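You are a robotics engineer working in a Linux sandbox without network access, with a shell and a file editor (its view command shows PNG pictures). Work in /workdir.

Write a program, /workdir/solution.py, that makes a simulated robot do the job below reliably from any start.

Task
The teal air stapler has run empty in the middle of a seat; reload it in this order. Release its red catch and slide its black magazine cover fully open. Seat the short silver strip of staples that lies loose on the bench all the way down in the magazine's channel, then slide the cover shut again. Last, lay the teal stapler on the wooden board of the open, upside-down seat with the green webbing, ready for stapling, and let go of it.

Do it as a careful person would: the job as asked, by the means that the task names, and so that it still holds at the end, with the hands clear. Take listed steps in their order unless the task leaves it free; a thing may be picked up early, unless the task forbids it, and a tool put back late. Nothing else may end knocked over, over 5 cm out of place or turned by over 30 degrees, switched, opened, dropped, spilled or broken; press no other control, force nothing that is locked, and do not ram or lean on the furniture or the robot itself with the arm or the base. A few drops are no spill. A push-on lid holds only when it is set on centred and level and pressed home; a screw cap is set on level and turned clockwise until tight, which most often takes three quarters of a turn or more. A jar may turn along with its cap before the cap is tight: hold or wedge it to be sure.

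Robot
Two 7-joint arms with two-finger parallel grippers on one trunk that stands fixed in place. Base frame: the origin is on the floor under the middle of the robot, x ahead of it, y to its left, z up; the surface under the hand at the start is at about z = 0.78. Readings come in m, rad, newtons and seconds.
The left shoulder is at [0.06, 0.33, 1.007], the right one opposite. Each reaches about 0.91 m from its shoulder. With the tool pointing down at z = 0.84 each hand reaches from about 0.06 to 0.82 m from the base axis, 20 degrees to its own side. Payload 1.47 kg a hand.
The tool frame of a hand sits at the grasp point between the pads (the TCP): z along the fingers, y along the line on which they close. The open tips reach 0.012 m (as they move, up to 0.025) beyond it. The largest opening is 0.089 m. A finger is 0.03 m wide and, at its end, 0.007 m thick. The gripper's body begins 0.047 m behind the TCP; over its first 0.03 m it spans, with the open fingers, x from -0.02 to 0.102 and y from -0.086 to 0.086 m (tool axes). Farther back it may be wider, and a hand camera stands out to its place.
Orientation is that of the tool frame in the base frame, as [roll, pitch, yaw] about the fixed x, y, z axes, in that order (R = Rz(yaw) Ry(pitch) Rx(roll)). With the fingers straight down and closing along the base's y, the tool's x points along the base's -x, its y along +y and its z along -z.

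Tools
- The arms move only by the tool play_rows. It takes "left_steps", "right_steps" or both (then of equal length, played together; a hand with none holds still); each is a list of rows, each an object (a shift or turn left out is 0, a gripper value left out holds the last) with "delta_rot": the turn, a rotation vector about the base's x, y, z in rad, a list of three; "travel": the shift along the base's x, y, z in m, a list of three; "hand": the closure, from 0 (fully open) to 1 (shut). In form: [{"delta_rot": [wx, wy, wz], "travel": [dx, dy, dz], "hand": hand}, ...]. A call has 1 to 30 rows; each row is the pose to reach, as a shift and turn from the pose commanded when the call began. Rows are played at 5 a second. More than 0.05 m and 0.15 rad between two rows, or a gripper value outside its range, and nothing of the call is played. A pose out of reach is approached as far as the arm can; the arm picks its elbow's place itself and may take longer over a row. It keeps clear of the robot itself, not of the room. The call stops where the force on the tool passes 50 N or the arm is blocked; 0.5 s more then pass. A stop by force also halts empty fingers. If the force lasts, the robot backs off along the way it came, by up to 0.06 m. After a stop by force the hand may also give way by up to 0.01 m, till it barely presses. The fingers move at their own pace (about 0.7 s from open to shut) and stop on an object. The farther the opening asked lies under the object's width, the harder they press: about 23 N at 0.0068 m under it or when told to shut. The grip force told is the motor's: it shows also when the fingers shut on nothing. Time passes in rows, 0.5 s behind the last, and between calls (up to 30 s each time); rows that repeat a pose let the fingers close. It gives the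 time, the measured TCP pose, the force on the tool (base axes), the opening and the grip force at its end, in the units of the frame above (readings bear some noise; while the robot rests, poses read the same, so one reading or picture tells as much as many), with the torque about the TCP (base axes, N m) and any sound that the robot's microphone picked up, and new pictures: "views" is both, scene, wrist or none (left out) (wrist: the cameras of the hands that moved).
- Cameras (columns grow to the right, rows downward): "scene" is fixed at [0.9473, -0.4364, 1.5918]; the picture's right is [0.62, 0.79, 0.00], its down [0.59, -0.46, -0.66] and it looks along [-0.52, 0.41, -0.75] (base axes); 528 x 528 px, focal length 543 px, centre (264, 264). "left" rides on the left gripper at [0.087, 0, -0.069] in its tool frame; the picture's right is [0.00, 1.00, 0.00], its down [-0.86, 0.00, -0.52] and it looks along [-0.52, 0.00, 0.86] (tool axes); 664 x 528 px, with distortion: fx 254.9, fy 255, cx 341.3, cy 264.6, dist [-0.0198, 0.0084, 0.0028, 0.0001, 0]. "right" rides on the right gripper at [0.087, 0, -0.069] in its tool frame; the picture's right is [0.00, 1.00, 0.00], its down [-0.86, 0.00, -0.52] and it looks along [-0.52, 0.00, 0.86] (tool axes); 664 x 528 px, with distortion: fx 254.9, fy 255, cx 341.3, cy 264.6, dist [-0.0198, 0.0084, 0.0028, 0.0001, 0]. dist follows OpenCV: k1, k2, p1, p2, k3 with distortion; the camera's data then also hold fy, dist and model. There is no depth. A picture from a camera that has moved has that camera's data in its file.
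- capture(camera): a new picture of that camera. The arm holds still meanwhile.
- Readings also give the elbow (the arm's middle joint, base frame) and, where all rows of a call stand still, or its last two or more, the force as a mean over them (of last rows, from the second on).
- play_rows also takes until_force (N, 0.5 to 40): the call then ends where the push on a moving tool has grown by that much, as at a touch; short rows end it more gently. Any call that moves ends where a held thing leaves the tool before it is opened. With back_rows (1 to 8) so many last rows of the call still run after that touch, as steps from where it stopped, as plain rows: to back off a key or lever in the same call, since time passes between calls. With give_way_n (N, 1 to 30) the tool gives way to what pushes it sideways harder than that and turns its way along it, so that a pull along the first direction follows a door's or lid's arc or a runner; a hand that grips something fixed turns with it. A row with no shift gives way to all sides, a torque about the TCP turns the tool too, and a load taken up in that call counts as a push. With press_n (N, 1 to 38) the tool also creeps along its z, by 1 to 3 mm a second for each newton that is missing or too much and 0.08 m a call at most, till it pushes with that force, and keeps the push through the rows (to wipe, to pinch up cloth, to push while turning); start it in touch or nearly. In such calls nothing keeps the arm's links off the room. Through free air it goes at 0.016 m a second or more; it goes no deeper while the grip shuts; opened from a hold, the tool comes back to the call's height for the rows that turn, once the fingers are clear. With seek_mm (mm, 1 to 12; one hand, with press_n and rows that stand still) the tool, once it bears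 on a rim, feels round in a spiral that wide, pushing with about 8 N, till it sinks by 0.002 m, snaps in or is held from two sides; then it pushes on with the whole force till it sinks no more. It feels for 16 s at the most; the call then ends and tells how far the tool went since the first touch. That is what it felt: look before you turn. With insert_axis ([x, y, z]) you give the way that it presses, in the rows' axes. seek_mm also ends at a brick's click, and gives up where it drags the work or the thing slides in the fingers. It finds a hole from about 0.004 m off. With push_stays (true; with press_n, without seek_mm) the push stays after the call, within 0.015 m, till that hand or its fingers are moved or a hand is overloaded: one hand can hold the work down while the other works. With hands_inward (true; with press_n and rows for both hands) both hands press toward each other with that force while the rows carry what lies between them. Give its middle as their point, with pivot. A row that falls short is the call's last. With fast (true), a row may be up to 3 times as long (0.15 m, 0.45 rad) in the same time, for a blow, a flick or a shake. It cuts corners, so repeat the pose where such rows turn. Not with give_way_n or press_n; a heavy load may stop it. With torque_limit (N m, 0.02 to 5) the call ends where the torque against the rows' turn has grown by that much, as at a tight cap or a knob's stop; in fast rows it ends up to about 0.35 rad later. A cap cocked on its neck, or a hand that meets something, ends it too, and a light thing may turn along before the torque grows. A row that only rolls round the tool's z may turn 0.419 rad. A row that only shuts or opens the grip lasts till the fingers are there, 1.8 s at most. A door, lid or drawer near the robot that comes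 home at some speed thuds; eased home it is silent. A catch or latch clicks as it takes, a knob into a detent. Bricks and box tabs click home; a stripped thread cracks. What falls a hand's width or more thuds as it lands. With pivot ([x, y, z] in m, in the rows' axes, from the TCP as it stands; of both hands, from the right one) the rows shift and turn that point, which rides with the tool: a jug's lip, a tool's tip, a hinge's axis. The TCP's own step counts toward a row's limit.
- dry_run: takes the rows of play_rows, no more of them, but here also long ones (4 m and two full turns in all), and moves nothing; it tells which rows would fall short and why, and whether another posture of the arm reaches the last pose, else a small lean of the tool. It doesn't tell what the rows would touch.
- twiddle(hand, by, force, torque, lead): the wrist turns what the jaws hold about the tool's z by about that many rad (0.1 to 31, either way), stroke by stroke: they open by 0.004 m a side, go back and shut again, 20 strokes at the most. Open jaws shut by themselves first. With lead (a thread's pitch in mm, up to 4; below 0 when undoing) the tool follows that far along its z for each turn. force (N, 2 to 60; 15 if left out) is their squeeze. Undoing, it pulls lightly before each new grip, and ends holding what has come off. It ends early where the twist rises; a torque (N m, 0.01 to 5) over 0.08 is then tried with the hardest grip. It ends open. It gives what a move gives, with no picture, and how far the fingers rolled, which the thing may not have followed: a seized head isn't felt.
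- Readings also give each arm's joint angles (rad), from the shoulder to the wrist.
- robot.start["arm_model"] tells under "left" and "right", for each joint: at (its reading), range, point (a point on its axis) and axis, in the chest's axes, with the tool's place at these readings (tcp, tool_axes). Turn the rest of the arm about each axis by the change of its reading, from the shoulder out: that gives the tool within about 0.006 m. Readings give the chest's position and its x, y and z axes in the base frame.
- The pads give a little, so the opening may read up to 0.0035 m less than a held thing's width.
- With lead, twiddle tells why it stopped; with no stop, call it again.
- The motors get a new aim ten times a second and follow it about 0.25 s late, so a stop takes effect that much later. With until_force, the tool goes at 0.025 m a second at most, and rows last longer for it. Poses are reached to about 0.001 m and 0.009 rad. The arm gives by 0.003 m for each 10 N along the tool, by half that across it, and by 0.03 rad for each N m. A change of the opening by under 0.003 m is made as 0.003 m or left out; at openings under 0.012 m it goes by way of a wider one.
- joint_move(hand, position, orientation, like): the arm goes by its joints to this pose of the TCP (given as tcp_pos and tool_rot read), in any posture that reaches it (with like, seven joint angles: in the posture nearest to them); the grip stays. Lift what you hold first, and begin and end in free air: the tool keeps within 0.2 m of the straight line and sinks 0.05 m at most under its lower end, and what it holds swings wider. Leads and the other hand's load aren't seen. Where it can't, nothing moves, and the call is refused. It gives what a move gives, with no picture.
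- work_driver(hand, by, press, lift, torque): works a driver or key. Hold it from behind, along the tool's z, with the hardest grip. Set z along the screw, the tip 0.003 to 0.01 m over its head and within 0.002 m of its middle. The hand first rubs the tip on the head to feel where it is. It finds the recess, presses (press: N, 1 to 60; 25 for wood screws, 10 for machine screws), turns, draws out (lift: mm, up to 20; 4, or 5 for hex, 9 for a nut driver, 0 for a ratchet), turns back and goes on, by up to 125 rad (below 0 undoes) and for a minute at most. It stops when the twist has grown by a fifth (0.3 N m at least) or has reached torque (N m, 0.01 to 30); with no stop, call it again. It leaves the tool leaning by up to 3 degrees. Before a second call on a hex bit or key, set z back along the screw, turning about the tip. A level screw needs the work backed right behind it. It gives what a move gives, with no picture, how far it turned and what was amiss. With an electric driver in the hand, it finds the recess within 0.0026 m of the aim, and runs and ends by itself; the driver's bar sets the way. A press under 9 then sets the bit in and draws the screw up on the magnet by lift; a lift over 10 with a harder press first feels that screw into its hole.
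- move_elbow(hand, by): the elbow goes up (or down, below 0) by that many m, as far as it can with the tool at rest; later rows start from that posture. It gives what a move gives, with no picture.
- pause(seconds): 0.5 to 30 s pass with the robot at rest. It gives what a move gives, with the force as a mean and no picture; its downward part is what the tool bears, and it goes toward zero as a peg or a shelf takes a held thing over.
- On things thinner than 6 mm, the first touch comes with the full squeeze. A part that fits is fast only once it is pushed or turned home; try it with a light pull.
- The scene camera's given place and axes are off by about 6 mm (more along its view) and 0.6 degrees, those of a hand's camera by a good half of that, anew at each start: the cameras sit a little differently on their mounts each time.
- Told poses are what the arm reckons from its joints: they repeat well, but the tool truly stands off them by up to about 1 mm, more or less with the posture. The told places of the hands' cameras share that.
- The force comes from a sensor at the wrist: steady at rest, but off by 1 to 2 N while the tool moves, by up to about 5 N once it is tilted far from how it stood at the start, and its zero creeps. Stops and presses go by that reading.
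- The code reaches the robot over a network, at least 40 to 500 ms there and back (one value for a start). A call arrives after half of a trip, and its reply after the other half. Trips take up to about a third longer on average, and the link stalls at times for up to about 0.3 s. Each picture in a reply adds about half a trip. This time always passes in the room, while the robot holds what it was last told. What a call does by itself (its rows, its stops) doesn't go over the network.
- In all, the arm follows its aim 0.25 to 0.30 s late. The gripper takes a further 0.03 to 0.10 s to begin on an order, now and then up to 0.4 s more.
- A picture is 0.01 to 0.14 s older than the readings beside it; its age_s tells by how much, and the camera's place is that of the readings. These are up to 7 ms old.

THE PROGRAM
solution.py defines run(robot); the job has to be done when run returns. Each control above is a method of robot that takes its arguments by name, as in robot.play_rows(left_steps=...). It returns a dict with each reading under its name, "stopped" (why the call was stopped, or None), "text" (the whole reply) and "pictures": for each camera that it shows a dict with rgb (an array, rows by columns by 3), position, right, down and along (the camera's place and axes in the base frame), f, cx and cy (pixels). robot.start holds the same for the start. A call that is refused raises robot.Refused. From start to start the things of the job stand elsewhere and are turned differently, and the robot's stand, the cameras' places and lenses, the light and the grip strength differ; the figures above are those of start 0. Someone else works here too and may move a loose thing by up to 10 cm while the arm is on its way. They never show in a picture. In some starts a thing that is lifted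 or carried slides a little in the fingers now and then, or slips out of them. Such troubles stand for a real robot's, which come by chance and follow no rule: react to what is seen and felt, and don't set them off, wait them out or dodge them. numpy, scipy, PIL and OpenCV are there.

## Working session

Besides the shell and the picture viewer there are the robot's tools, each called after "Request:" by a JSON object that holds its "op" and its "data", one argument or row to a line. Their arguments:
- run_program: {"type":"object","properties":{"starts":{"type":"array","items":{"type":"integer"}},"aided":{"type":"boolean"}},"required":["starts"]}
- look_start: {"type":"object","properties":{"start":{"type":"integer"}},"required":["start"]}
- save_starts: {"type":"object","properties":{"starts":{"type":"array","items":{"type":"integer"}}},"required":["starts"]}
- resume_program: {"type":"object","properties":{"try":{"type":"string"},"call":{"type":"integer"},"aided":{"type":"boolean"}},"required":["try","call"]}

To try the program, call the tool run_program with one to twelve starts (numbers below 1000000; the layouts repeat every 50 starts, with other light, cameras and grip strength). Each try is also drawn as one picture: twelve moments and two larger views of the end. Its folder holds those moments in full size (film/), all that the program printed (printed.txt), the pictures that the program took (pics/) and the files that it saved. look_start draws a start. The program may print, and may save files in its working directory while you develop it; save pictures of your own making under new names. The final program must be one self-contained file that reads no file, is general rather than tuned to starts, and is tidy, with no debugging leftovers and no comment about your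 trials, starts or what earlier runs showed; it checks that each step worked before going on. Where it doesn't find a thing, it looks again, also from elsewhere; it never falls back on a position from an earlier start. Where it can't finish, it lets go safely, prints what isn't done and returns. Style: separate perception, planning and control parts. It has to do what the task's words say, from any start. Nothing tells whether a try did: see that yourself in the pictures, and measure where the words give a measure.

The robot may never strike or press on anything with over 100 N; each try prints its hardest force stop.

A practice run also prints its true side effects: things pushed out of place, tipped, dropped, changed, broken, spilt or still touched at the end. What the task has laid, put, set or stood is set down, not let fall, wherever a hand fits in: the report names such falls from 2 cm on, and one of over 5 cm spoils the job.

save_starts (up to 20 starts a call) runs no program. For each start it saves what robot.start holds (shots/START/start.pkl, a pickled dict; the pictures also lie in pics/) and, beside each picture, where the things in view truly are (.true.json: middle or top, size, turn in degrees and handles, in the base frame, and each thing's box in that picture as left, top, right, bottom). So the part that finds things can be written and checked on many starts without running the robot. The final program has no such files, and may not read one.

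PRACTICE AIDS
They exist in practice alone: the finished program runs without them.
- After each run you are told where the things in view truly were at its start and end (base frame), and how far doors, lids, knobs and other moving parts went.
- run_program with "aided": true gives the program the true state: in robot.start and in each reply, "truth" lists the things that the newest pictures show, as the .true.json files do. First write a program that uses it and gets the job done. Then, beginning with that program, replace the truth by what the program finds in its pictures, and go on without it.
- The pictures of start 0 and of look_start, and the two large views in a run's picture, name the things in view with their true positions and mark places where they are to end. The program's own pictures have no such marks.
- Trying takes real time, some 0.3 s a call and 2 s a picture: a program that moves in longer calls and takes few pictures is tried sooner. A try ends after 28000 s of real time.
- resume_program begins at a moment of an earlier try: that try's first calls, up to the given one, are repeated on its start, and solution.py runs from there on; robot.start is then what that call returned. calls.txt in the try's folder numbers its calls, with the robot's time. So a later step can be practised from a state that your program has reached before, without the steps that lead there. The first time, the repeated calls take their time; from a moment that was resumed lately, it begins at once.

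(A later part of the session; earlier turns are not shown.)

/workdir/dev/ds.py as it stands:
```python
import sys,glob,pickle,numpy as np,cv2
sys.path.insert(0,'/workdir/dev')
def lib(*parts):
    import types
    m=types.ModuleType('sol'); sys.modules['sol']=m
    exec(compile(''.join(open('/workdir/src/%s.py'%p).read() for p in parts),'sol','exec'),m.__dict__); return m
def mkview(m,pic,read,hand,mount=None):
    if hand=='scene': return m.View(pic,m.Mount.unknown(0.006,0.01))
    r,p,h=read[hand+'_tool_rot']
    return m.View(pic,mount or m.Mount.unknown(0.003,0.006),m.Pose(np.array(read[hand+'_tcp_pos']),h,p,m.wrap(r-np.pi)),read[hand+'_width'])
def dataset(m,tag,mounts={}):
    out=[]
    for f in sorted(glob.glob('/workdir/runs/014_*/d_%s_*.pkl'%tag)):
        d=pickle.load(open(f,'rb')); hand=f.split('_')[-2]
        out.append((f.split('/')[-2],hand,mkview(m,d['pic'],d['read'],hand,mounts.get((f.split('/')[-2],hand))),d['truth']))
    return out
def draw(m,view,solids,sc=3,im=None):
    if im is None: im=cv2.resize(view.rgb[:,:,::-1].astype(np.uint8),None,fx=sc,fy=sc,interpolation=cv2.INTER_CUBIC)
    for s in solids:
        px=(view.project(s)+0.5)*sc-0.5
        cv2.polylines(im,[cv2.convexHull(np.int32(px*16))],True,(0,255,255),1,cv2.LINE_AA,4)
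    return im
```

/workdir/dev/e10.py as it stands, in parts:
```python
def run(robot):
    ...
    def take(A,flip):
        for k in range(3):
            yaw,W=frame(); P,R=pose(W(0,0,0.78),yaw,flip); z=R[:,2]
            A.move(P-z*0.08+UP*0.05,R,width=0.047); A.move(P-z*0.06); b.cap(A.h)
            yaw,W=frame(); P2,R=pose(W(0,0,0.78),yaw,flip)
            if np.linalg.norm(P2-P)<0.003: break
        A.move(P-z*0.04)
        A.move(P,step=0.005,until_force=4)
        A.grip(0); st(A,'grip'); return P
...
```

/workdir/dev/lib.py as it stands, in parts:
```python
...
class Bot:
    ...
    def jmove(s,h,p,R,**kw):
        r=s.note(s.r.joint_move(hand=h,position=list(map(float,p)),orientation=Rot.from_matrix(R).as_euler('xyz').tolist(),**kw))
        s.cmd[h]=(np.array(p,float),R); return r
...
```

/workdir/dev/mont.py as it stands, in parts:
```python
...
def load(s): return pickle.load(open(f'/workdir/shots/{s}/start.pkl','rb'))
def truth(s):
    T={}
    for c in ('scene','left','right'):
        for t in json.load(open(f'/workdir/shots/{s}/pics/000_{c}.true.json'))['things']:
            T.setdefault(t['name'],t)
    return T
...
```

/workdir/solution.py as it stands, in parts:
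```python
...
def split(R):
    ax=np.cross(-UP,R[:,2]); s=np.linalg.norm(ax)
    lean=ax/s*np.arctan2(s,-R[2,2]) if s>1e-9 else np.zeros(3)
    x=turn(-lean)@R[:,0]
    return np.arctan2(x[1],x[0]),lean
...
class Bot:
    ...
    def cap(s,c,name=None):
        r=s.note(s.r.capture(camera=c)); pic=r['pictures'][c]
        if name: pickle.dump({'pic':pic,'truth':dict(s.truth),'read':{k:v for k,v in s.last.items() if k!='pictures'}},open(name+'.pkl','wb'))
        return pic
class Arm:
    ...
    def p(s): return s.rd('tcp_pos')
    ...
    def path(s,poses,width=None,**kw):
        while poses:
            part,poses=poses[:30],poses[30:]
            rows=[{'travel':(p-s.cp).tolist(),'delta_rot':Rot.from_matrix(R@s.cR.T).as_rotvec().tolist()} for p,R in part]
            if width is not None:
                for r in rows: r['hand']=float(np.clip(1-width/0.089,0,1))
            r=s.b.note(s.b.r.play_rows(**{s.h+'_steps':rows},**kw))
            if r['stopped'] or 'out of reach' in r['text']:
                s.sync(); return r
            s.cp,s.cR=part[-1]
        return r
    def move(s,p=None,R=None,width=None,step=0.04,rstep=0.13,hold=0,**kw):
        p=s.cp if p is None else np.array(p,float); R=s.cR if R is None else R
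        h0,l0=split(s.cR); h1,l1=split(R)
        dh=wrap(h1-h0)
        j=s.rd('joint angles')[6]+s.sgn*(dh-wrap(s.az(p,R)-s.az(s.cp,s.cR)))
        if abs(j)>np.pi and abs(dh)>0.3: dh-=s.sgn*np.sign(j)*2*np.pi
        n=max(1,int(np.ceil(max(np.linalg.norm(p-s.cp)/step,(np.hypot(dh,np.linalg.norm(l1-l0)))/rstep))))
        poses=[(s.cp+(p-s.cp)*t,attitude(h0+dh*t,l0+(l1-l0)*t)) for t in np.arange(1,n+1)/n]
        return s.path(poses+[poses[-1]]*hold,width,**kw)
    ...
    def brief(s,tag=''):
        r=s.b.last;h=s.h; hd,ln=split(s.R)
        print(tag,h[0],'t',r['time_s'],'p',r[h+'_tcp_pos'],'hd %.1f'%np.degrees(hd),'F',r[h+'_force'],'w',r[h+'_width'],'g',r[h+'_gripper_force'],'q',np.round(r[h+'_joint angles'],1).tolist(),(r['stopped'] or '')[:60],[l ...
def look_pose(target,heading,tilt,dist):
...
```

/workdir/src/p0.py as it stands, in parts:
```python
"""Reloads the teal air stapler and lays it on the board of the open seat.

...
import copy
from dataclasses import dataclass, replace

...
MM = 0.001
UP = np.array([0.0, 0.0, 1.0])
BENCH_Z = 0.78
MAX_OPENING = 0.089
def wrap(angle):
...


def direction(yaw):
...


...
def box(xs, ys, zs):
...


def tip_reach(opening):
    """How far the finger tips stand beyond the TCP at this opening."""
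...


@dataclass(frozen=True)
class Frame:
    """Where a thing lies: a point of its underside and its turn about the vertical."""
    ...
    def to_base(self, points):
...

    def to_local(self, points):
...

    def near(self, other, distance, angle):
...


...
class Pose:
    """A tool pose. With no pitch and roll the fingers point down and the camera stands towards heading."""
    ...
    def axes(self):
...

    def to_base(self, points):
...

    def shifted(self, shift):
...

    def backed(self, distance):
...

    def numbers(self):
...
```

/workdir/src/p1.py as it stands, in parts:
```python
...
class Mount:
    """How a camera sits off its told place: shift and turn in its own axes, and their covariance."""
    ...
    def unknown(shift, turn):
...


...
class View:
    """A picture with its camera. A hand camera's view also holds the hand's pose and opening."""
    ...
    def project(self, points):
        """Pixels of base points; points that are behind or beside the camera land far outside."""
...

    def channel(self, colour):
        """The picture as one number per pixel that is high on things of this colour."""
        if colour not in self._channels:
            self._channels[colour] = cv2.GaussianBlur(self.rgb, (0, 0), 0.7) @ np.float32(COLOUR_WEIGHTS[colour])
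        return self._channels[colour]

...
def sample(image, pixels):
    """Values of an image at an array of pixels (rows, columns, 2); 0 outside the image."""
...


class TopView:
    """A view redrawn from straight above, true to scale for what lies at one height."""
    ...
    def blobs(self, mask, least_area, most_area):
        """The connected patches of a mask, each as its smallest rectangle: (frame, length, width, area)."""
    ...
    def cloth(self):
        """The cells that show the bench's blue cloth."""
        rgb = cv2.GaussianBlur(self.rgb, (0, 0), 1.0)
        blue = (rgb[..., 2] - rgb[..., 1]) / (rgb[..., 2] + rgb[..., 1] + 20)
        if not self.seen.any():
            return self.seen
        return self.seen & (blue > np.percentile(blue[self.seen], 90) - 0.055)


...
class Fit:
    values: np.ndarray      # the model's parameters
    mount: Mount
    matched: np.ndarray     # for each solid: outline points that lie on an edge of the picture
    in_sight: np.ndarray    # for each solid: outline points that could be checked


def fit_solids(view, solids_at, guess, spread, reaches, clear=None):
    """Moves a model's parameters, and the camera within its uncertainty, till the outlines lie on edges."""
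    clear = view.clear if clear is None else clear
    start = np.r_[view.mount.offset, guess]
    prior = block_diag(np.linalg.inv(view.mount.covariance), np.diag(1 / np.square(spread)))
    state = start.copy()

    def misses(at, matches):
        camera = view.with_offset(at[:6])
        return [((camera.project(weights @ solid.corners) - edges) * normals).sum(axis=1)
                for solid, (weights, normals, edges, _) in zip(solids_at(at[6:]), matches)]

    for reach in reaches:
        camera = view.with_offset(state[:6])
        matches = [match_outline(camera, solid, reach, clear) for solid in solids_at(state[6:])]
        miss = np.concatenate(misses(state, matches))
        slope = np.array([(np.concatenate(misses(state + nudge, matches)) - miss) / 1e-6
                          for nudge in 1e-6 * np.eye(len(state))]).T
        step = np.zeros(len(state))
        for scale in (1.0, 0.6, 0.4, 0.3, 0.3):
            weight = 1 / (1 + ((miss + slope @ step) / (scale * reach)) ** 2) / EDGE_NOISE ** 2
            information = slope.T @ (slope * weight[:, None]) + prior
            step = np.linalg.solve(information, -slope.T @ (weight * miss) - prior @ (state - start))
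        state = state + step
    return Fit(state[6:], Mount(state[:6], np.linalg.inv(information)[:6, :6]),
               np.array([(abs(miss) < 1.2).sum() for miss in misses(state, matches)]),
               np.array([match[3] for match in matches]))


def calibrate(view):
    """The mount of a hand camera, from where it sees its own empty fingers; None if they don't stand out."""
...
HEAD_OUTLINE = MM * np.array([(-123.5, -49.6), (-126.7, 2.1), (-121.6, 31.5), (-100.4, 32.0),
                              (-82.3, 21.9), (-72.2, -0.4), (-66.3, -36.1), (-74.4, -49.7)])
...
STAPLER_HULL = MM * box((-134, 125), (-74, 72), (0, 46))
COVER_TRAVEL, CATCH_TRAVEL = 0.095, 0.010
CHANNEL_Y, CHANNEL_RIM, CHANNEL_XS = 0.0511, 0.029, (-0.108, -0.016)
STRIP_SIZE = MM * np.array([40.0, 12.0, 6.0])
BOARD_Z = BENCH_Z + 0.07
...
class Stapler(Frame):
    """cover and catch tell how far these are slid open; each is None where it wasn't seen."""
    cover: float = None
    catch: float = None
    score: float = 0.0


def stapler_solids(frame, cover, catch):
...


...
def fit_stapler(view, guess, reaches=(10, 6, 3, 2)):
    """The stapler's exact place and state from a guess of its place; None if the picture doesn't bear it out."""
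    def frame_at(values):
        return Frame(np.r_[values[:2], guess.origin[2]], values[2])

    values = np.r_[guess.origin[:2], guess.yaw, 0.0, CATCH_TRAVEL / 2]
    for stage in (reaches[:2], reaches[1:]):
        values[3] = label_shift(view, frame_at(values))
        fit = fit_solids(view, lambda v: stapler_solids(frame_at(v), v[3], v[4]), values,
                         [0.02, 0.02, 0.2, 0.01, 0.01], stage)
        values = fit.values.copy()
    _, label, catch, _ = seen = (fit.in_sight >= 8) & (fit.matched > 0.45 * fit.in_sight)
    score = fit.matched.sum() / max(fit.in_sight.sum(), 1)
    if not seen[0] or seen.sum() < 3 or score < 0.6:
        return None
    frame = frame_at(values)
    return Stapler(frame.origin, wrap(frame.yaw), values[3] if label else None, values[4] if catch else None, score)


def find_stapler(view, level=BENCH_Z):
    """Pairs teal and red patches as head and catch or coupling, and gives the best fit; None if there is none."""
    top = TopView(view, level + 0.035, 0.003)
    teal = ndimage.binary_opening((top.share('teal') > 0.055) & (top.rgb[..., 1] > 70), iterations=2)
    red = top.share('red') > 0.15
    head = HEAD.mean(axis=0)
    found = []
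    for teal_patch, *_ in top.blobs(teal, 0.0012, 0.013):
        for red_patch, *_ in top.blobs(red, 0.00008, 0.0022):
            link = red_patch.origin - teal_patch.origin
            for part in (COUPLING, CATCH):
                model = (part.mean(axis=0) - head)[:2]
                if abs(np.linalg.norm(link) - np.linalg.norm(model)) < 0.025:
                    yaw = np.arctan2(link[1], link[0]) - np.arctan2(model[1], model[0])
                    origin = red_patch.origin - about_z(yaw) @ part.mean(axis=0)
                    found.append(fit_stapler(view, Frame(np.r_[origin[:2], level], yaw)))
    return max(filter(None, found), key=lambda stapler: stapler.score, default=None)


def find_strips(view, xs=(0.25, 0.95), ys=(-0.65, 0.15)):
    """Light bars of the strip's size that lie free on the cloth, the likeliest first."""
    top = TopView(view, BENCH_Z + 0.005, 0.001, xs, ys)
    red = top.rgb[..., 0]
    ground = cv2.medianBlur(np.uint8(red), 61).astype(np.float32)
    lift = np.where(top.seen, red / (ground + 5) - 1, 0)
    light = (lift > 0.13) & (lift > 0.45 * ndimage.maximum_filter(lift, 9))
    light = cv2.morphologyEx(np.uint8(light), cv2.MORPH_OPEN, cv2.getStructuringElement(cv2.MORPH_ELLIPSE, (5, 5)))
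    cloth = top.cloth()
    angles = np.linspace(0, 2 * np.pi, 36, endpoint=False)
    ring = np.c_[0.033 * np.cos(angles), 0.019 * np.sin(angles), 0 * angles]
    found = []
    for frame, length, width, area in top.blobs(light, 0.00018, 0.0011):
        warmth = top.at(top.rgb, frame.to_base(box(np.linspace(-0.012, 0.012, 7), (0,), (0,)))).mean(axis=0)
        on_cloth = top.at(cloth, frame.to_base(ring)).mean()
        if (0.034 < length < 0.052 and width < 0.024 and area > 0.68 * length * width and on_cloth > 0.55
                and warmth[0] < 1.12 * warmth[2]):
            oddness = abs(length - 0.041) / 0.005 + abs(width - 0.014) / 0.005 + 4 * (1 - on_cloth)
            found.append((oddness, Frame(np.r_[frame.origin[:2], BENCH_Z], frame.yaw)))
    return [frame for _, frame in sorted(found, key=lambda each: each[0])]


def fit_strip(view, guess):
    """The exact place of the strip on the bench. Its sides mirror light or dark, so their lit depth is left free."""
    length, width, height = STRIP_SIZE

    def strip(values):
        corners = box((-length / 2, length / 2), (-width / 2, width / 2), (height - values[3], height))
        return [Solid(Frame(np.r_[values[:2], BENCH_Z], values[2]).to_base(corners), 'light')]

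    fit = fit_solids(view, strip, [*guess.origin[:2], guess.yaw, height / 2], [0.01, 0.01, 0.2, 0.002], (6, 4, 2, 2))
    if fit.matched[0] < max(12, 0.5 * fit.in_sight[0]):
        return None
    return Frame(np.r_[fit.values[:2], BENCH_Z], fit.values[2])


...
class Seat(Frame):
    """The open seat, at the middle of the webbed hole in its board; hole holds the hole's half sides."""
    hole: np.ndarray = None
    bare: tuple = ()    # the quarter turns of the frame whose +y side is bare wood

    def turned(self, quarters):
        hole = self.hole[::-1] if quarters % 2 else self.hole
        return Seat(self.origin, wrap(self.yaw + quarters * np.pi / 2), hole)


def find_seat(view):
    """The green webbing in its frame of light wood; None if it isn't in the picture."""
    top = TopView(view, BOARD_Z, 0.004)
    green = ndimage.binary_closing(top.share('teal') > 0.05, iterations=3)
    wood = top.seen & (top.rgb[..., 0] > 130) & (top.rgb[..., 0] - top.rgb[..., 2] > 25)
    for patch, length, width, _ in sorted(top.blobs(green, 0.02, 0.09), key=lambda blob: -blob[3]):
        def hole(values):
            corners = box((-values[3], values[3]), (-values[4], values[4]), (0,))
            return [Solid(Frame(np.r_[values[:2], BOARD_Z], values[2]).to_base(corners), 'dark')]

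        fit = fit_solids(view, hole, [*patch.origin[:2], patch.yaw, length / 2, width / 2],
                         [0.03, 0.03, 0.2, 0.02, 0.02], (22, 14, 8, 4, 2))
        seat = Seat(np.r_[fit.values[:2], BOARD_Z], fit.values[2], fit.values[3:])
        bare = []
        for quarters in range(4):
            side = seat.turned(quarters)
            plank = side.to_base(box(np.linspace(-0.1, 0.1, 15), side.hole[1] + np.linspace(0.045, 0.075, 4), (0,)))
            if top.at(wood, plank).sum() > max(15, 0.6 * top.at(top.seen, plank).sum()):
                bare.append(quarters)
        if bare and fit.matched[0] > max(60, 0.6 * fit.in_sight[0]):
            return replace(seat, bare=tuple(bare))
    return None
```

View /workdir/dev/m.png

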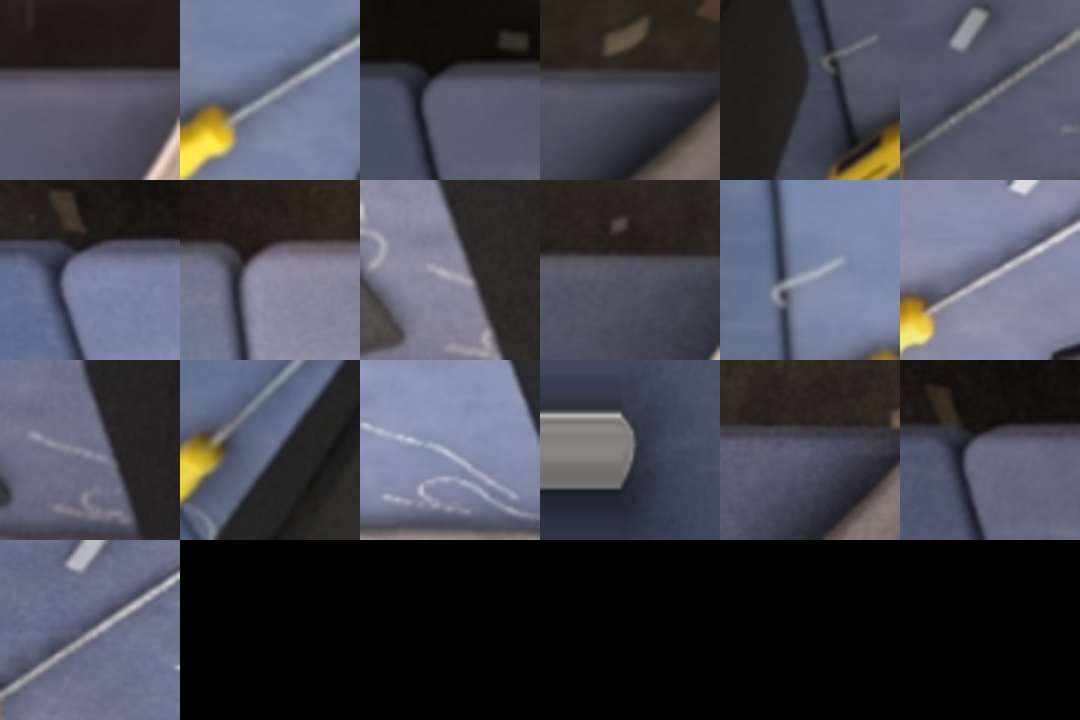

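```bash
cd /workdir; python3 - <<'E'
s=open('src/p1.py').read()
def rep(a,b):
    global s
    assert s.count(a)==1,a
    s=s.replace(a,b)
rep("""    values: np.ndarray      # the model's parameters
""","""    values: np.ndarray      # the model's parameters
    doubts: np.ndarray      # their standard deviations
""")
rep("""    return Fit(state[6:], Mount(state[:6], np.linalg.inv(information)[:6, :6]),
""","""    covariance = np.linalg.inv(information)
    return Fit(state[6:], np.sqrt(np.diag(covariance))[6:], Mount(state[:6], covariance[:6, :6]),
""")
rep("""    def channel(self, colour):""","""    def shows(self, points):
        return bool(sample(self.clear, self.project(points)[None]).all())

    def channel(self, colour):""")
rep("""    catch: float = None
    score: float = 0.0
""","""    catch: float = None
    fit: Fit = None
""")
a=s.index("    _, label, catch, _ = seen"); b=s.index("def find_stapler")
s=s[:a]+"""    matched = (fit.in_sight >= 8) & (fit.matched > 0.45 * fit.in_sight)
    if (not matched[0] or matched.sum() < 2 or fit.matched.sum() < 0.62 * fit.in_sight.sum()
            or fit.doubts[2] > 0.015):
        return None
    frame = frame_at(values)
    _, label, catch, _ = stapler_solids(frame, *values[3:])
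    return Stapler(frame.origin, wrap(frame.yaw),
                   values[3] if matched[1] and view.shows(label.corners) else None,
                   values[4] if matched[2] and view.shows(catch.corners) else None, fit)


"""+s[b:]
rep("key=lambda stapler: stapler.score,","key=lambda stapler: stapler.fit.matched.sum(),")
a=s.index("    cloth = top.cloth()\n    angles"); b=s.index("def fit_strip")
s=s[:a]+"""    cloth = top.cloth()
    spine = box(np.linspace(-0.012, 0.012, 7), (0,), (0,))
    borders = [box(np.linspace(-0.018, 0.018, 9), (side * 0.018,), (0,)) for side in (-1, 1)]
    borders += [box((side * 0.029, side * 0.032), (-0.001, 0, 0.001), (0,)) for side in (-1, 1)]
    found = []
    for frame, length, width, area in top.blobs(light, 0.00018, 0.0011):
        colour = top.at(top.rgb, frame.to_base(spine)).mean(axis=0)
        around = sorted(np.median(top.at(red, frame.to_base(border))) for border in borders)
        on_cloth = top.at(cloth, frame.to_base(np.vstack(borders))).mean()
        if (0.034 < length < 0.052 and width < 0.024 and area > 0.68 * length * width and on_cloth > 0.5
                and colour[0] < 1.12 * colour[2] and colour[0] > 1.15 * around[2]):
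            oddness = (abs(length - 0.041) / 0.005 + abs(width - 0.014) / 0.005 + 4 * (1 - on_cloth)
                       + 3 * (around[3] > (colour[0] + around[1]) / 2))
            found.append((oddness, Frame(np.r_[frame.origin[:2], BENCH_Z], frame.yaw)))
    return [frame for oddness, frame in sorted(found, key=lambda each: each[0]) if oddness < 5]


"""+s[b:]
rep("""@dataclass(frozen=True)
class Seat(Frame):""","""def strip_in_channel(view, stapler):
    \"\"\"Where along the open magazine (stapler x) the strip shows; None if the channel is empty.\"\"\"
    xs = np.arange(*CHANNEL_XS, 0.001)

    def light(ys):
        points = box(xs, CHANNEL_Y + ys, (CHANNEL_RIM,)).reshape(len(xs), len(ys), 3)
        return sample(view.channel('light'), view.project(stapler.to_base(points)))

    walls = np.median(light(np.array([-0.009, 0.009])))
    runs, count = ndimage.label(light(np.linspace(-0.003, 0.003, 7)).max(axis=1) > 1.5 * walls + 12)
    for run in range(1, count + 1):
        if 0.03 < np.ptp(xs[runs == run]) < 0.06:
            return xs[runs == run].mean()
    return None


def swing_in_hand(view, level):
    \"\"\"How far the held stapler has swung about the jaws' line from level, which is where it would be without.\"\"\"
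    pivot, axis = level.to_base(HANDLE_GRIP), view.tool.axes[:, 1]
    marks = level.to_base(np.vstack([np.c_[HEAD_OUTLINE * 0.8 + 0.2 * HEAD_OUTLINE.mean(axis=0), np.full(8, 0.044)],
                                     box(np.linspace(-0.1, -0.058, 6), (0.044, 0.058), (0.033,))]))
    swings = np.radians(np.arange(-44, 45, 2))
    pixels = view.project([Rotation.from_rotvec(axis * swing).apply(marks - pivot) + pivot for swing in swings])
    clear = sample(view.clear, pixels)
    teal = (clear * sample(view.channel('teal'), pixels)).sum(axis=1) / (clear.sum(axis=1) + 2)
    return swings[np.argmax(ndimage.uniform_filter1d(teal, 3))]


@dataclass(frozen=True)
class Seat(Frame):""")
rep("COVER_TRAVEL, CATCH_TRAVEL =","HANDLE_GRIP = MM * np.array([-40.0, -22.0, 23.0])    # on the handle's axis, beside the centre of mass\nCOVER_TRAVEL, CATCH_TRAVEL =")
rep("""    bare: tuple = ()    # the quarter turns of the frame whose +y side is bare wood
""","""    padded: tuple = ()    # the quarter turns of the frame whose +y side has wadding on the wood
""")
a=s.index("    wood = top.seen & (top.rgb"); b=s.index("    for patch, length, width, _ in sorted")
s=s[:a]+"""    warmth = top.rgb[..., 0] - top.rgb[..., 2]
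"""+s[b:]
a=s.index("        bare = []")
s=s[:a]+"""        sides = [seat.turned(quarters) for quarters in range(4)]
        planks = [side.to_base(box(np.linspace(-0.1, 0.1, 15), side.hole[1] + np.linspace(0.05, 0.08, 4), (0,)))
                  for side in sides]
        colours = {quarters: np.median(top.at(warmth, plank)[top.at(top.seen, plank)])
                   for quarters, plank in enumerate(planks) if top.at(top.seen, plank).sum() > 15}
        wood = max(colours.values(), default=0)
        if wood > 15 and fit.matched[0] > max(60, 0.6 * fit.in_sight[0]):
            return replace(seat, padded=tuple(quarters for quarters in colours if colours[quarters] < 0.3 * wood))
    return None


class BenchMap:
    \"\"\"Where the bench is, what lies on it apart from the stapler, and to which side the stapler's hose bends.\"\"\"

    def __init__(self, views, stapler):
        tops = [TopView(view, BENCH_Z, 0.004, (0.15, 0.95), (-0.6, 0.2)) for view in views]
        cloth = np.any([top.cloth() for top in tops], axis=0)
        patches, _ = ndimage.label(ndimage.binary_opening(ndimage.binary_closing(cloth, iterations=2), iterations=4))
        largest = patches == 1 + np.argmax(np.bincount(patches.ravel(), minlength=2)[1:])
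        surface = np.zeros(cloth.shape, np.uint8)
        if largest.any():
            cv2.fillConvexPoly(surface, cv2.convexHull(np.int32(np.argwhere(largest)[:, ::-1])), 1)
        self.grid, self.surface = tops[0], surface > 0

        local = stapler.to_local(self.grid.points)
        under = (abs(local[..., 0] + 0.005) < 0.135) & (abs(local[..., 1]) < 0.08)
        covered = ndimage.binary_erosion(self.surface, iterations=3) & ~cloth & np.any([t.seen for t in tops], axis=0)
        things, _ = ndimage.label(covered, np.ones((3, 3)))
        attached = covered & np.isin(things, things[under])
        self.clutter = covered & ~attached
        hose = attached & ~under & (local[..., 0] > 0.1) & (np.linalg.norm(local[..., :2], axis=-1) < 0.25)
        self.hose_side = np.sign(np.sum(local[hose][:, 1] - HANDLE_GRIP[1]))

    def off_bench(self, points):
        return 1 - self.grid.at(self.surface, points).mean()

    def cluttered(self, points):
        return self.grid.at(self.clutter, points).mean()


"""
rep("""        return self.seen & (blue > np.percentile(blue[self.seen], 90) - 0.055)
""","""        bluish = self.seen & (blue >= np.percentile(blue[self.seen], 90) - 0.055)
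        return bluish & (rgb[..., 2] > 0.6 * np.percentile(rgb[..., 2][bluish], 70))
""")
open('src/p1.py','w').write(s)
E
cat > src/p2.py <<'E'
# ======================================================================================================
# Planning
# ======================================================================================================

SHOULDERS = {'left': np.array([0.06, 0.33, 1.007]), 'right': np.array([0.06, -0.33, 1.007])}
EASY_STRETCH = 0.68     # from shoulder to wrist
WORK_YAW = -np.pi / 2   # head to the left hand, hose and catch to the right hand
SEAT_RIM_Z = BENCH_Z + 0.11
HANDLE_ROLL = np.radians(30)
HANDLE_WIDTH, KNOB_WIDTH, CATCH_WIDTH = 0.036, 0.020, 0.017
STRIP_BITE = 0.006      # how far the left hand's fingers lap over the strip's faces

STAPLER_OUTLINE = box(np.linspace(-0.134, 0.125, 8), (-0.074, 0.0, 0.072), (0,))
ROLLED_HAND_OUTLINE = box((-0.11, -0.04, 0.03), (-0.13,), (0,))


def stretch(side, pose):
    return np.linalg.norm(pose.backed(0.25).position - SHOULDERS[side])


def gap_to_seat(seat, points):
    beyond = abs(seat.to_local(points))[:, :2] - (seat.hole + 0.12)
    return np.linalg.norm(np.maximum(beyond, 0), axis=1).min()


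def tips_at(frame, x, y, height, opening, turn=0.0):
    """The upright pose whose finger tips are at a point of a frame, with the camera towards its x, plus turn."""
    return Pose(frame.to_base([x, y, height + tip_reach(opening)]), frame.yaw + turn)


def overlook(stapler, heading, along=0.0):
    """An upright pose from which the hand's camera sees the whole stapler, or its part around x = along."""
    return Pose(stapler.to_base([along, 0.01, 0.18]) - 0.015 * direction(heading), heading)


@dataclass(frozen=True)
class HandleGrip:
    """A way to take the stapler by its handle; turn is 0 with the camera over the tail, pi over the head.

    At the centre of mass the trigger stands beside the handle, and only a rolled hand keeps clear of it.
    An upright hand has to grip farther back, which will do to pull the stapler along the bench.
    """
    turn: float
    rolled: bool = True

    @property
    def opening(self):
        return 0.047 if self.rolled else 0.055

    def pose(self, frame):
        if not self.rolled:
            return Pose(frame.to_base([-0.012, HANDLE_GRIP[1], 0.030]), frame.yaw + self.turn)
        roll = HANDLE_ROLL * np.cos(self.turn)
        return Pose(frame.to_base(HANDLE_GRIP), frame.yaw + self.turn, roll=roll).backed(0.0155)

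    def overlook(self, frame):
        pose = self.pose(frame).backed(0.13)
        return pose.shifted(0.025 * direction(frame.yaw) - 0.01 * direction(pose.heading))

    def frame(self, pose):
        """Where the stapler is while a hand at this pose holds it level."""
        turned = Frame(np.zeros(3), pose.heading - self.turn)
        return Frame(pose.position - self.pose(turned).position, turned.yaw)


def plan_work_place(bench, seat, strip):
    """A free place on the bench where both hands can work on the stapler."""
    footing = box(np.linspace(-0.13, 0.11, 7), np.linspace(-0.07, 0.065, 8), (0,))
    room = box(np.arange(-0.14, 0.18, 0.006), np.arange(-0.075, 0.085, 0.006), (0,))

    def cost(place):
        to_strip = np.linalg.norm(place.to_base(room)[:, :2] - strip.origin[:2], axis=1).min() if strip else 1.0
        return (np.linalg.norm(place.origin[:2] - (0.45, -0.18))
                + 2.0 * bench.off_bench(place.to_base(footing)) + 1.0 * bench.cluttered(place.to_base(room))
                + 5.0 * max(0, 0.05 - gap_to_seat(seat, place.to_base(STAPLER_OUTLINE)))
                + 4.0 * max(0, 0.07 - to_strip)
                + 5.0 * max(0, stretch('left', channel_pose(place, CHANNEL_RIM)) - EASY_STRETCH))

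    places = box(np.arange(0.36, 0.62, 0.01), np.arange(-0.36, -0.05, 0.01), (BENCH_Z,))
    return min((Frame(origin, WORK_YAW) for origin in places), key=cost)


def turn_to_work(stapler, hose_side):
    """The turn that brings the stapler to the work yaw without winding the hose round it."""
    yaw = wrap(stapler.yaw)
    by_the_left = yaw > np.radians(70) or (yaw > np.radians(-20) and hose_side > 0)
    return WORK_YAW - yaw + (2 * np.pi if by_the_left else 0)


def frames_between(start, goal, turn):
    count = int(np.ceil(max(abs(turn) / 0.5, np.linalg.norm(goal - start.origin) / 0.08, 1)))
    return [Frame(start.origin + (goal - start.origin) * k / count, start.yaw + turn * k / count)
            for k in range(1, count + 1)]


def plan_shifts(stapler, place, turn, seat):
    """Ways to bring the stapler to the work place, or nearer to it, best first: (grip, frames on the way)."""
    away = (place.origin - seat.origin) * (1, 1, 0)
    away /= np.linalg.norm(away)
    outline = np.vstack([STAPLER_OUTLINE, ROLLED_HAND_OUTLINE])
    grips = (0.0, np.pi)
    ways = []
    if gap_to_seat(seat, stapler.to_base(ROLLED_HAND_OUTLINE)) > 0.02:
        least_gap = min(0.02, gap_to_seat(seat, stapler.to_base(STAPLER_OUTLINE)) - 0.005)
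        for part in (turn, turn / 2):
            routes = [frames_between(stapler, place.origin, part)]
            for retreat in (0.0, 0.05, 0.1):
                there = frames_between(stapler, place.origin + retreat * away, 0)
                turned = frames_between(there[-1], there[-1].origin, part)
                routes.append(there + turned + frames_between(turned[-1], place.origin, 0))
            clear = [route for route in routes
                     if min(gap_to_seat(seat, frame.to_base(outline)) for frame in route) > least_gap]
            ways += [(HandleGrip(grip), route) for route in clear[:1] for grip in grips]
    pull = frames_between(stapler, place.origin + 0.05 * away, 0)
    if np.linalg.norm(pull[-1].origin - stapler.origin) > 0.02:
        ways += [(HandleGrip(grip, rolled=False), pull) for grip in grips]
    return ways


def strip_pose(strip, height, opening):
    """The right hand's upright pose with a finger before each end of the strip."""
    heading = wrap(2 * (strip.yaw + np.pi / 2 + 0.7)) / 2 - 0.7
    return Pose(strip.origin + UP * (height + tip_reach(opening)), heading)


def hand_over_poses(point, depth):
    """The giving and the taking pose for a strip at point, whose middle is depth beyond the right hand's TCP."""
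    giver = Pose(point, -np.pi / 2, pitch=np.pi / 4).backed(depth)
    taker = Pose(point, 0.0, roll=-np.pi / 4).backed(tip_reach(STRIP_SIZE[2]) + STRIP_SIZE[1] / 2 - STRIP_BITE)
    return giver, taker


def plan_hand_over(stapler, seat, bench):
    """A point low over free bench, beyond the magazine, where the strip changes hands."""
    under = box(np.arange(-0.04, 0.041, 0.005), np.arange(-0.04, 0.041, 0.005), (0,))
    left_hand = box((-0.05, 0.03, 0.11), (0.0, 0.07, 0.14), (0,))

    def cost(point):
        return (np.linalg.norm(point - stapler.to_base([-0.06, CHANNEL_Y, 0.05]))
                + 0.5 * bench.cluttered(point + under)
                + 8.0 * max(0, 0.025 - gap_to_seat(seat, point + left_hand))
                + 5.0 * max(0, stretch('left', hand_over_poses(point, 0.02)[1]) - EASY_STRETCH))

    return min(stapler.to_base(box(np.arange(-0.1, 0.15, 0.01), np.arange(0.14, 0.2, 0.01), (0.05,))), key=cost)


def channel_pose(stapler, height, sideways=0.0, along=-0.058):
    """The left hand's pose with its finger tips at this height over the channel."""
    return tips_at(stapler, along, CHANNEL_Y + sideways, height, STRIP_SIZE[2])


def plan_rest_on_board(seat):
    """Where the stapler is to lie: along a bare side of the board, head on the corner, nose to the cover's edge."""
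    sides = [seat.turned(quarters) for quarters in range(4) if quarters not in seat.padded]
    side = min(sides, key=lambda each: abs(wrap(each.yaw - WORK_YAW)))
    return Frame(side.to_base([-0.045, side.hole[1] + 0.021, 0]), side.yaw)


E
cat > src/p3.py <<'E'
# ======================================================================================================
# Control: arms and cameras
# ======================================================================================================

TRAVEL_Z = BENCH_Z + 0.18
WRIST_RANGE = 2.95


class Trouble(Exception):
    """The job can't go on."""


class Link:
    """The robot's calls, with the latest readings."""

    def __init__(self, robot):
        self.robot = robot
        self.readings = dict(robot.start)

    def call(self, name, **arguments):
        try:
            reply = getattr(self.robot, name)(**arguments)
        except self.robot.Refused as refusal:
            raise Trouble(f'{name} was refused: {refusal}')
        self.readings.update(reply)
        return reply

    def scene_view(self, picture=None):
        picture = picture or self.call('capture', camera='scene')['pictures']['scene']
        return View(picture, Mount.unknown(0.006, 0.01))


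class Arm:
    """One arm with its gripper and camera. Every move starts from the measured pose."""

    def __init__(self, link, side):
        self.link, self.side = link, side
        self.mount = None
        self.stopped = None

    def _reading(self, name):
        return np.array(self.link.readings[f'{self.side}_{name}'], float)

    @property
    def pose(self):
        roll, pitch, heading = self._reading('tool_rot')
        return Pose(self._reading('tcp_pos'), heading, pitch, wrap(roll - np.pi))

    @property
    def opening(self):
        return float(self._reading('width'))

    @property
    def lift(self):
        """The upward force on the tool."""
        return self._reading('force')[2]

    def holds(self, width, tolerance=0.004):
        return abs(self.opening - width) < tolerance and self._reading('gripper_force') > 5

    def look(self, picture=None):
        """A view from the hand's camera. The first one that shows the empty fingers well calibrates it."""
        picture = picture or self.link.call('capture', camera=self.side)['pictures'][self.side]
        told = Mount.unknown(0.003, 0.006)
        if self.mount is None and self.opening > 0.03 and self._reading('gripper_force') < 5:
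            self.mount = calibrate(View(picture, told, self.pose, self.opening))
        return View(picture, self.mount or told, self.pose, self.opening)

    def _rows(self, poses):
        start = self.pose
        return [{'travel': (pose.position - start.position).tolist(),
                 'delta_rot': Rotation.from_matrix(pose.axes @ start.axes.T).as_rotvec().tolist()}
                for pose in poses]

    def _steps(self, goals, step, spin):
        poses, last = [], self.pose.numbers()
        for goal in goals:
            change = goal.numbers() - last
            change[3:] = wrap(change[3:])
            count = int(np.ceil(max(np.linalg.norm(change[:3]) / step, abs(change[3:]).sum() / spin, 1e-6)))
            poses += [Pose(at[:3], *at[3:]) for at in last + np.outer(np.arange(1, count + 1) / count, change)]
            last = last + change
        return poses

    def _play(self, rows, opening=None, **options):
        if opening is not None:
            rows = [dict(row, hand=float(np.clip(1 - opening / MAX_OPENING, 0, 1))) for row in rows]
        self.stopped = self.link.call('play_rows', **{f'{self.side}_steps': rows}, **options)['stopped']

    def at(self, goal, distance=0.008):
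        pose = self.pose
        return (np.linalg.norm(pose.position - goal.position) < distance
                and Rotation.from_matrix(pose.axes @ goal.axes.T).magnitude() < 0.06)

    def move(self, *goals, opening=None, speed=0.18, spin=0.65, until_force=None):
        """Goes straight through the goals. True if it got to the last one without a stop."""
        options = {} if until_force is None else {'until_force': float(until_force)}
        poses = self._steps(goals, speed / 5, spin / 5)
        for first in range(0, len(poses), 30):
            self._play(self._rows(poses[first:first + 30]), opening, **options)
            if self.stopped or not self.at(poses[first:first + 30][-1], 0.03):
                return False
        return self.at(goals[-1])

    def settle(self, goal):
        """Moves to a pose close by and takes out what error is left."""
        for _ in range(3):
            if self.at(goal, 0.0005):
                break
            self.move(goal, speed=0.03)

    def feel(self, goal, force, speed=0.012):
        """Creeps towards a goal. True if a touch ended the move."""
        self.move(goal, speed=speed, until_force=force)
        return bool(self.stopped)

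    def set_opening(self, opening):
        self._play([{}], opening)

    def press_and_stay(self, force):
        self._play([{}] * 6, press_n=force, push_stays=True)

    def wrist_angle(self, goal, turn):
        """About where the last joint will stand at a goal that is reached by this turn of the heading."""
        def bearing(pose):
            x, y, _ = pose.backed(0.2).position - SHOULDERS[self.side]
            return np.arctan2(y, x)

        sense = 1 if self.side == 'left' else -1
        return self._reading('joint angles')[6] + sense * (turn - wrap(bearing(goal) - bearing(self.pose)))

    def route(self, goal, other_way=False):
        """Way points that lead high over the bench to a goal, turning the way that the wrist allows."""
        start = self.pose
        short = wrap(goal.heading - start.heading)
        turns = [short, short - np.copysign(2 * np.pi, short)]
        if abs(short) > 0.3 and abs(self.wrist_angle(goal, short)) > WRIST_RANGE:
            turns.sort(key=lambda turn: abs(self.wrist_angle(goal, turn)))
        turn = turns[other_way]
        if abs(turn) < 0.3 and np.linalg.norm((goal.position - start.position)[:2]) < 0.03:
            return [goal]
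        first, last = (pose.shifted(UP * max(0, TRAVEL_Z - pose.position[2])) for pose in (start, goal))
        middle = (first.numbers() + last.numbers()) / 2
        return [first, Pose(middle[:3], start.heading + turn / 2, *middle[4:]), last, goal]

    def can_follow(self, goals):
        poses = self._steps(goals, 0.5, 1.2)
        reply = self.link.call('dry_run', **{f'{self.side}_steps': self._rows(poses[:30])})
        return f'{self.side} hand would fall short' not in reply

    def travel(self, goal, opening=None):
        """Goes to a pose in free air; where the arm's posture doesn't lead there, it takes another one."""
        if self.move(*self.route(goal), opening=opening):
            return
        if not self.stopped:
            self.rise()
            high = goal.shifted(UP * max(0, TRAVEL_Z + 0.05 - goal.position[2]))
            self.link.call('joint_move', hand=self.side, position=high.position.tolist(),
                           orientation=[wrap(np.pi + high.roll), high.pitch, wrap(high.heading)])
            if self.move(goal, opening=opening):
                return
        raise Trouble(f'the {self.side} hand did not get to {goal.position.round(3)} ({self.stopped})')

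    def rise(self):
        pose = self.pose
        self.move(pose.shifted(UP * max(0, TRAVEL_Z + 0.05 - pose.position[2])))


# ======================================================================================================
# Control: the job
# ======================================================================================================

PARKED = {'left': Pose(np.array([0.42, 0.33, 1.06]), 0.0),
          'right': Pose(np.array([0.40, -0.44, 1.03]), 0.0)}
VANTAGES = {'left': [Pose(np.array([x, y, 1.1]), -np.pi / 2) for x, y in ((0.5, 0.22), (0.55, 0.05), (0.5, 0.4))],
            'right': [Pose(np.array([x, y, 1.06]), heading) for x, y, heading in (
                (0.55, -0.3, -np.pi / 2), (0.6, -0.2, 0.0), (0.52, -0.15, np.pi / 2), (0.62, -0.4, 0.0))]}


class Job:
    def __init__(self, robot):
        self.link = Link(robot)
        self.left, self.right = Arm(self.link, 'left'), Arm(self.link, 'right')
        self.seat = self.stapler = self.strip = self.bench = None

    # Looking ------------------------------------------------------------------------------------------

    def park(self, arm):
        if not arm.at(PARKED[arm.side]):
            arm.travel(PARKED[arm.side])

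    def other(self, arm):
        return self.left if arm is self.right else self.right

    def views_around(self, arms):
        """Ever more views: from where the hands are, from the scene camera, then from other places."""
        for arm in arms:
            yield arm.look()
        yield self.link.scene_view()
        for arm in arms:
            self.park(self.other(arm))
            for vantage in VANTAGES[arm.side]:
                arm.travel(vantage, opening=MAX_OPENING)
                yield arm.look()
            self.park(arm)
        yield self.link.scene_view()

    def search(self, name, find, arms, views=()):
        for view in chain(views, self.views_around(arms)):
            found = find(view)
            if found is not None:
                return found
        raise Trouble(f'the {name} is nowhere to be seen')

    def survey(self):
        pictures = self.link.readings['pictures']
        views = [self.right.look(pictures['right']), self.left.look(pictures['left'])]
        scene = self.link.scene_view(pictures['scene'])
        seat = self.search('open seat', find_seat, [self.left], [views[1], scene])
        x, y, _ = seat.origin
        self.left.travel(Pose(np.array([min(x, 0.55), y - 0.07, 1.12]), -np.pi / 2))
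        self.seat = self.search('open seat', find_seat, [self.left])
        self.park(self.left)
        self.stapler = self.search('stapler', find_stapler, [self.right, self.left], views + [scene])
        self.strip = next((strip for view in views + [scene] for strip in find_strips(view)), None)
        self.bench = BenchMap(views, self.stapler)
        for arm in (self.left, self.right):
            for vantage in VANTAGES[arm.side]:
                if arm.mount is None:
                    arm.travel(vantage, opening=MAX_OPENING)
                    arm.look()

    def see_stapler(self, arm):
        """Updates the stapler from one picture. False if it isn't found in it."""
        view = arm.look()
        stapler = fit_stapler(view, self.stapler) or find_stapler(view, self.stapler.origin[2])
        self.stapler = stapler or self.stapler
        return stapler is not None

    def search_stapler(self, arm):
        self.stapler = self.search('stapler', lambda view: find_stapler(view) or find_stapler(view, BOARD_Z),
                                   [arm, self.other(arm)])

    def inspect(self, arm, pose_for, opening=None):
        """Looks at the stapler from a pose that is relative to it, and follows it if it has been moved."""
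        for _ in range(5):
            before = self.stapler
            arm.travel(pose_for(before), opening)
            if not self.see_stapler(arm):
                self.search_stapler(arm)
            elif self.stapler.near(before, 0.012, 0.12):
                return self.stapler
        raise Trouble('the stapler does not stay in place')

    def part_state(self, arm, part):
        """How far the cover or the catch is slid open, from the first of several views that shows it whole."""
        for along, turn in ((0.0, 0.0), (0.03, 0.0), (0.0, np.pi / 2)):
            stapler = self.inspect(arm, lambda frame: overlook(frame, frame.yaw + turn, along), opening=0.054)
            if getattr(stapler, part) is not None:
                return getattr(stapler, part)
        raise Trouble(f"the stapler's {part} can't be made out")

    # Moving the stapler -------------------------------------------------------------------------------

    def take_stapler(self, arm, grip):
        """Grips the handle. False, with the hand clear again, if the stapler isn't where it was planned for."""
        planned = self.stapler
        for pose_for in (grip.overlook, lambda frame: grip.pose(frame).backed(0.06)):
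            goal = pose_for(self.stapler)
            if pose_for == grip.overlook:
                arm.travel(goal, grip.opening)
            else:
                arm.move(goal)
            if not self.see_stapler(arm):
                arm.rise()
                self.search_stapler(arm)
                return False
            if not self.stapler.near(planned, 0.03, 0.2):
                return False
        goal = grip.pose(self.stapler)
        arm.settle(goal.backed(0.045))
        arm.feel(goal, 5, speed=0.025)
        if arm.at(goal, 0.004):
            arm.set_opening(0)
            if arm.holds(HANDLE_WIDTH):
                return True
        self.let_go_of_stapler(arm, grip)
        return False

    def let_go_of_stapler(self, arm, grip):
        arm.set_opening(grip.opening)
        arm.move(arm.pose.backed(0.045), speed=0.06)
        arm.move(arm.pose.backed(0.08))

    def set_stapler_down(self, arm, grip, frame, unloaded):
        """Lowers the stapler till the hand bears nothing, as it did at the force unloaded, and lets go."""
        goal = grip.pose(frame)
        if arm.holds(HANDLE_WIDTH) and arm.pose.position[2] > goal.position[2] + 0.045:
            arm.move(goal.shifted(UP * 0.04), speed=0.06)
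        if arm.holds(HANDLE_WIDTH):
            arm.feel(goal.shifted(-UP * 0.015), np.clip(unloaded - arm.lift + 2, 4, 16), speed=0.015)
        if arm.holds(HANDLE_WIDTH):
            self.stapler = Stapler(np.r_[grip.frame(arm.pose).origin[:2], frame.origin[2]], grip.frame(arm.pose).yaw)
            self.let_go_of_stapler(arm, grip)
        else:
            self.lost_stapler(arm)

    def lost_stapler(self, arm):
        print('The stapler slipped out of the hand.')
        arm.move(arm.pose.backed(0.05), speed=0.08)
        arm.rise()
        arm.set_opening(MAX_OPENING)
        self.search_stapler(arm)

    def shift_stapler(self, arm, grip, route):
        """Carries the stapler just over the bench through the frames of a route."""
        if not self.take_stapler(arm, grip):
            return
        unloaded, height = arm.lift, UP * (0.04 if grip.rolled else 0.008)
        arm.move(arm.pose.shifted(height), speed=0.04)
        if arm.holds(HANDLE_WIDTH):
            arm.move(*[grip.pose(frame).shifted(height) for frame in route], speed=0.09, spin=0.55)
        here = grip.frame(arm.pose)
        self.set_stapler_down(arm, grip, Frame(np.r_[here.origin[:2], BENCH_Z], here.yaw), unloaded)

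    def bring_to_work_place(self):
        arm, hose_side = self.right, self.bench.hose_side
        place = plan_work_place(self.bench, self.seat, self.strip)
        for _ in range(8):
            if self.stapler.near(place, 0.015, 0.09):
                self.inspect(arm, lambda frame: overlook(frame, frame.yaw), opening=0.054)
                if self.stapler.near(place, 0.02, 0.12):
                    return
            for grip, route in plan_shifts(self.stapler, place, turn_to_work(self.stapler, hose_side), self.seat):
                start = grip.pose(self.stapler)
                if arm.can_follow(arm.route(grip.overlook(self.stapler)) + [start] + [grip.pose(f) for f in route]):
                    self.park(self.left)
                    self.shift_stapler(arm, grip, route)
                    break
            else:
                raise Trouble("the stapler lies where the hand can't take it")
        raise Trouble("the stapler couldn't be brought to a place to work on it")

    # Catch and cover ----------------------------------------------------------------------------------

    def steady_stapler(self):
        """The left hand presses on the stapler's head, so that it stays put while the right hand works."""
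        def on_head(height):
            return tips_at(self.stapler, -0.099, -0.010, height, 0, np.pi / 2)

        self.left.travel(on_head(0.065), opening=0)
        if not self.left.feel(on_head(0.038), 3) or not self.left.at(on_head(0.046), 0.006):
            self.left.rise()
            return False
        self.left.press_and_stay(12)
        return True

    def stop_steadying(self):
        self.left.move(self.left.pose.shifted(UP * 0.02), speed=0.05)
        self.park(self.left)

    def push_catch(self):
        def pose(y, height):
            return tips_at(self.stapler, 0.068, y, height, 0)

        self.right.travel(pose(0.044, 0.06), opening=0)
        if not self.right.feel(pose(0.044, 0.038), 3, speed=0.02):
            self.right.feel(pose(0.024, 0.038), 5, speed=0.008)
            self.right.move(pose(0.040, 0.040), speed=0.03)
        self.right.move(self.right.pose.shifted(UP * 0.025), speed=0.08)

    def slide(self, pose_at, start, end, width, opening):
        """Grips a knob at pose_at(start, height), slides it against its stop near end, and lets go."""
        arm, onward = self.right, np.sign(end - start)
        arm.travel(pose_at(start, 0.06), opening)
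        if not arm.feel(pose_at(start, 0.0365), 3, speed=0.02):
            arm.set_opening(0)
            if arm.holds(width):
                if abs(end - start) < 0.015 or not arm.feel(pose_at(end - onward * 0.006, 0.0365), 15, speed=0.025):
                    arm.feel(pose_at(end + onward * 0.004, 0.0365), 8, speed=0.006)
            arm.set_opening(opening)
        arm.move(arm.pose.shifted(UP * 0.025), speed=0.08)

    def slide_cover(self, start, end):
        def pose_at(cover, height):
            return tips_at(self.stapler, 0.0404 + cover, CHANNEL_Y, height, KNOB_WIDTH)

        self.slide(pose_at, start, end, KNOB_WIDTH, 0.034)

    def latch_catch(self, start):
        def pose_at(catch, height):
            return tips_at(self.stapler, 0.0647, 0.027 - catch, height + 0.001, CATCH_WIDTH, np.pi / 2)

        self.slide(pose_at, start, 0.0, CATCH_WIDTH, 0.027)

    def work_part(self, part, wanted, tolerance, act):
        """Acts on the cover or the catch of the steadied stapler till the camera shows it where it is wanted."""
        for attempt in range(5):
            state = self.part_state(self.right, part)
            if abs(state - wanted) < tolerance:
                return
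            if attempt < 4 and self.steady_stapler():
                act(state)
                self.stop_steadying()
        raise Trouble(f"the stapler's {part} stays {state / MM:.0f} mm open")

    def release_catch(self):
        self.work_part('catch', CATCH_TRAVEL, 0.0012, lambda _: self.push_catch())

    def open_cover(self):
        self.work_part('cover', COVER_TRAVEL, 0.0015, lambda state: self.slide_cover(state, COVER_TRAVEL))

    def shut_cover(self):
        self.work_part('cover', 0.0, 0.0012, lambda state: self.slide_cover(state, 0.0))
        self.work_part('catch', 0.0, 0.0012, self.latch_catch)

    # The strip ----------------------------------------------------------------------------------------

    def see_strip(self, guess):
        """The strip as the right camera shows it near a guess, or None."""
        view = self.right.look()
        x, y, _ = guess.origin
        strips = find_strips(view, (x - 0.17, x + 0.17), (y - 0.17, y + 0.17))
        return next(filter(None, (fit_strip(view, strip) for strip in strips)), None)

    def close_in_on_strip(self):
        """Brings the open right hand down over the strip, looking again at each stage."""
        arm, refuted = self.right, []

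        def find(view):
            return next((strip for strip in find_strips(view)
                         if not any(strip.near(other, 0.015, np.inf) for other in refuted)), None)

        for _ in range(6):
            self.strip = self.strip or self.search('strip', find, [arm, self.left])
            self.park(self.left)
            for height in (0.11, 0.025):
                guess = self.strip
                arm.travel(strip_pose(guess, height, 0.054), opening=0.054)
                self.strip = self.see_strip(guess)
                if self.strip is None:
                    refuted.append(guess)
                if self.strip is None or not self.strip.near(guess, 0.02, np.inf):
                    break
            else:
                return
        raise Trouble("the strip can't be made out from close by")

    def pick_strip(self):
        """Takes the strip by its ends. Gives how far its middle lies beyond the TCP, or None after a miss."""
        arm = self.right
        self.close_in_on_strip()
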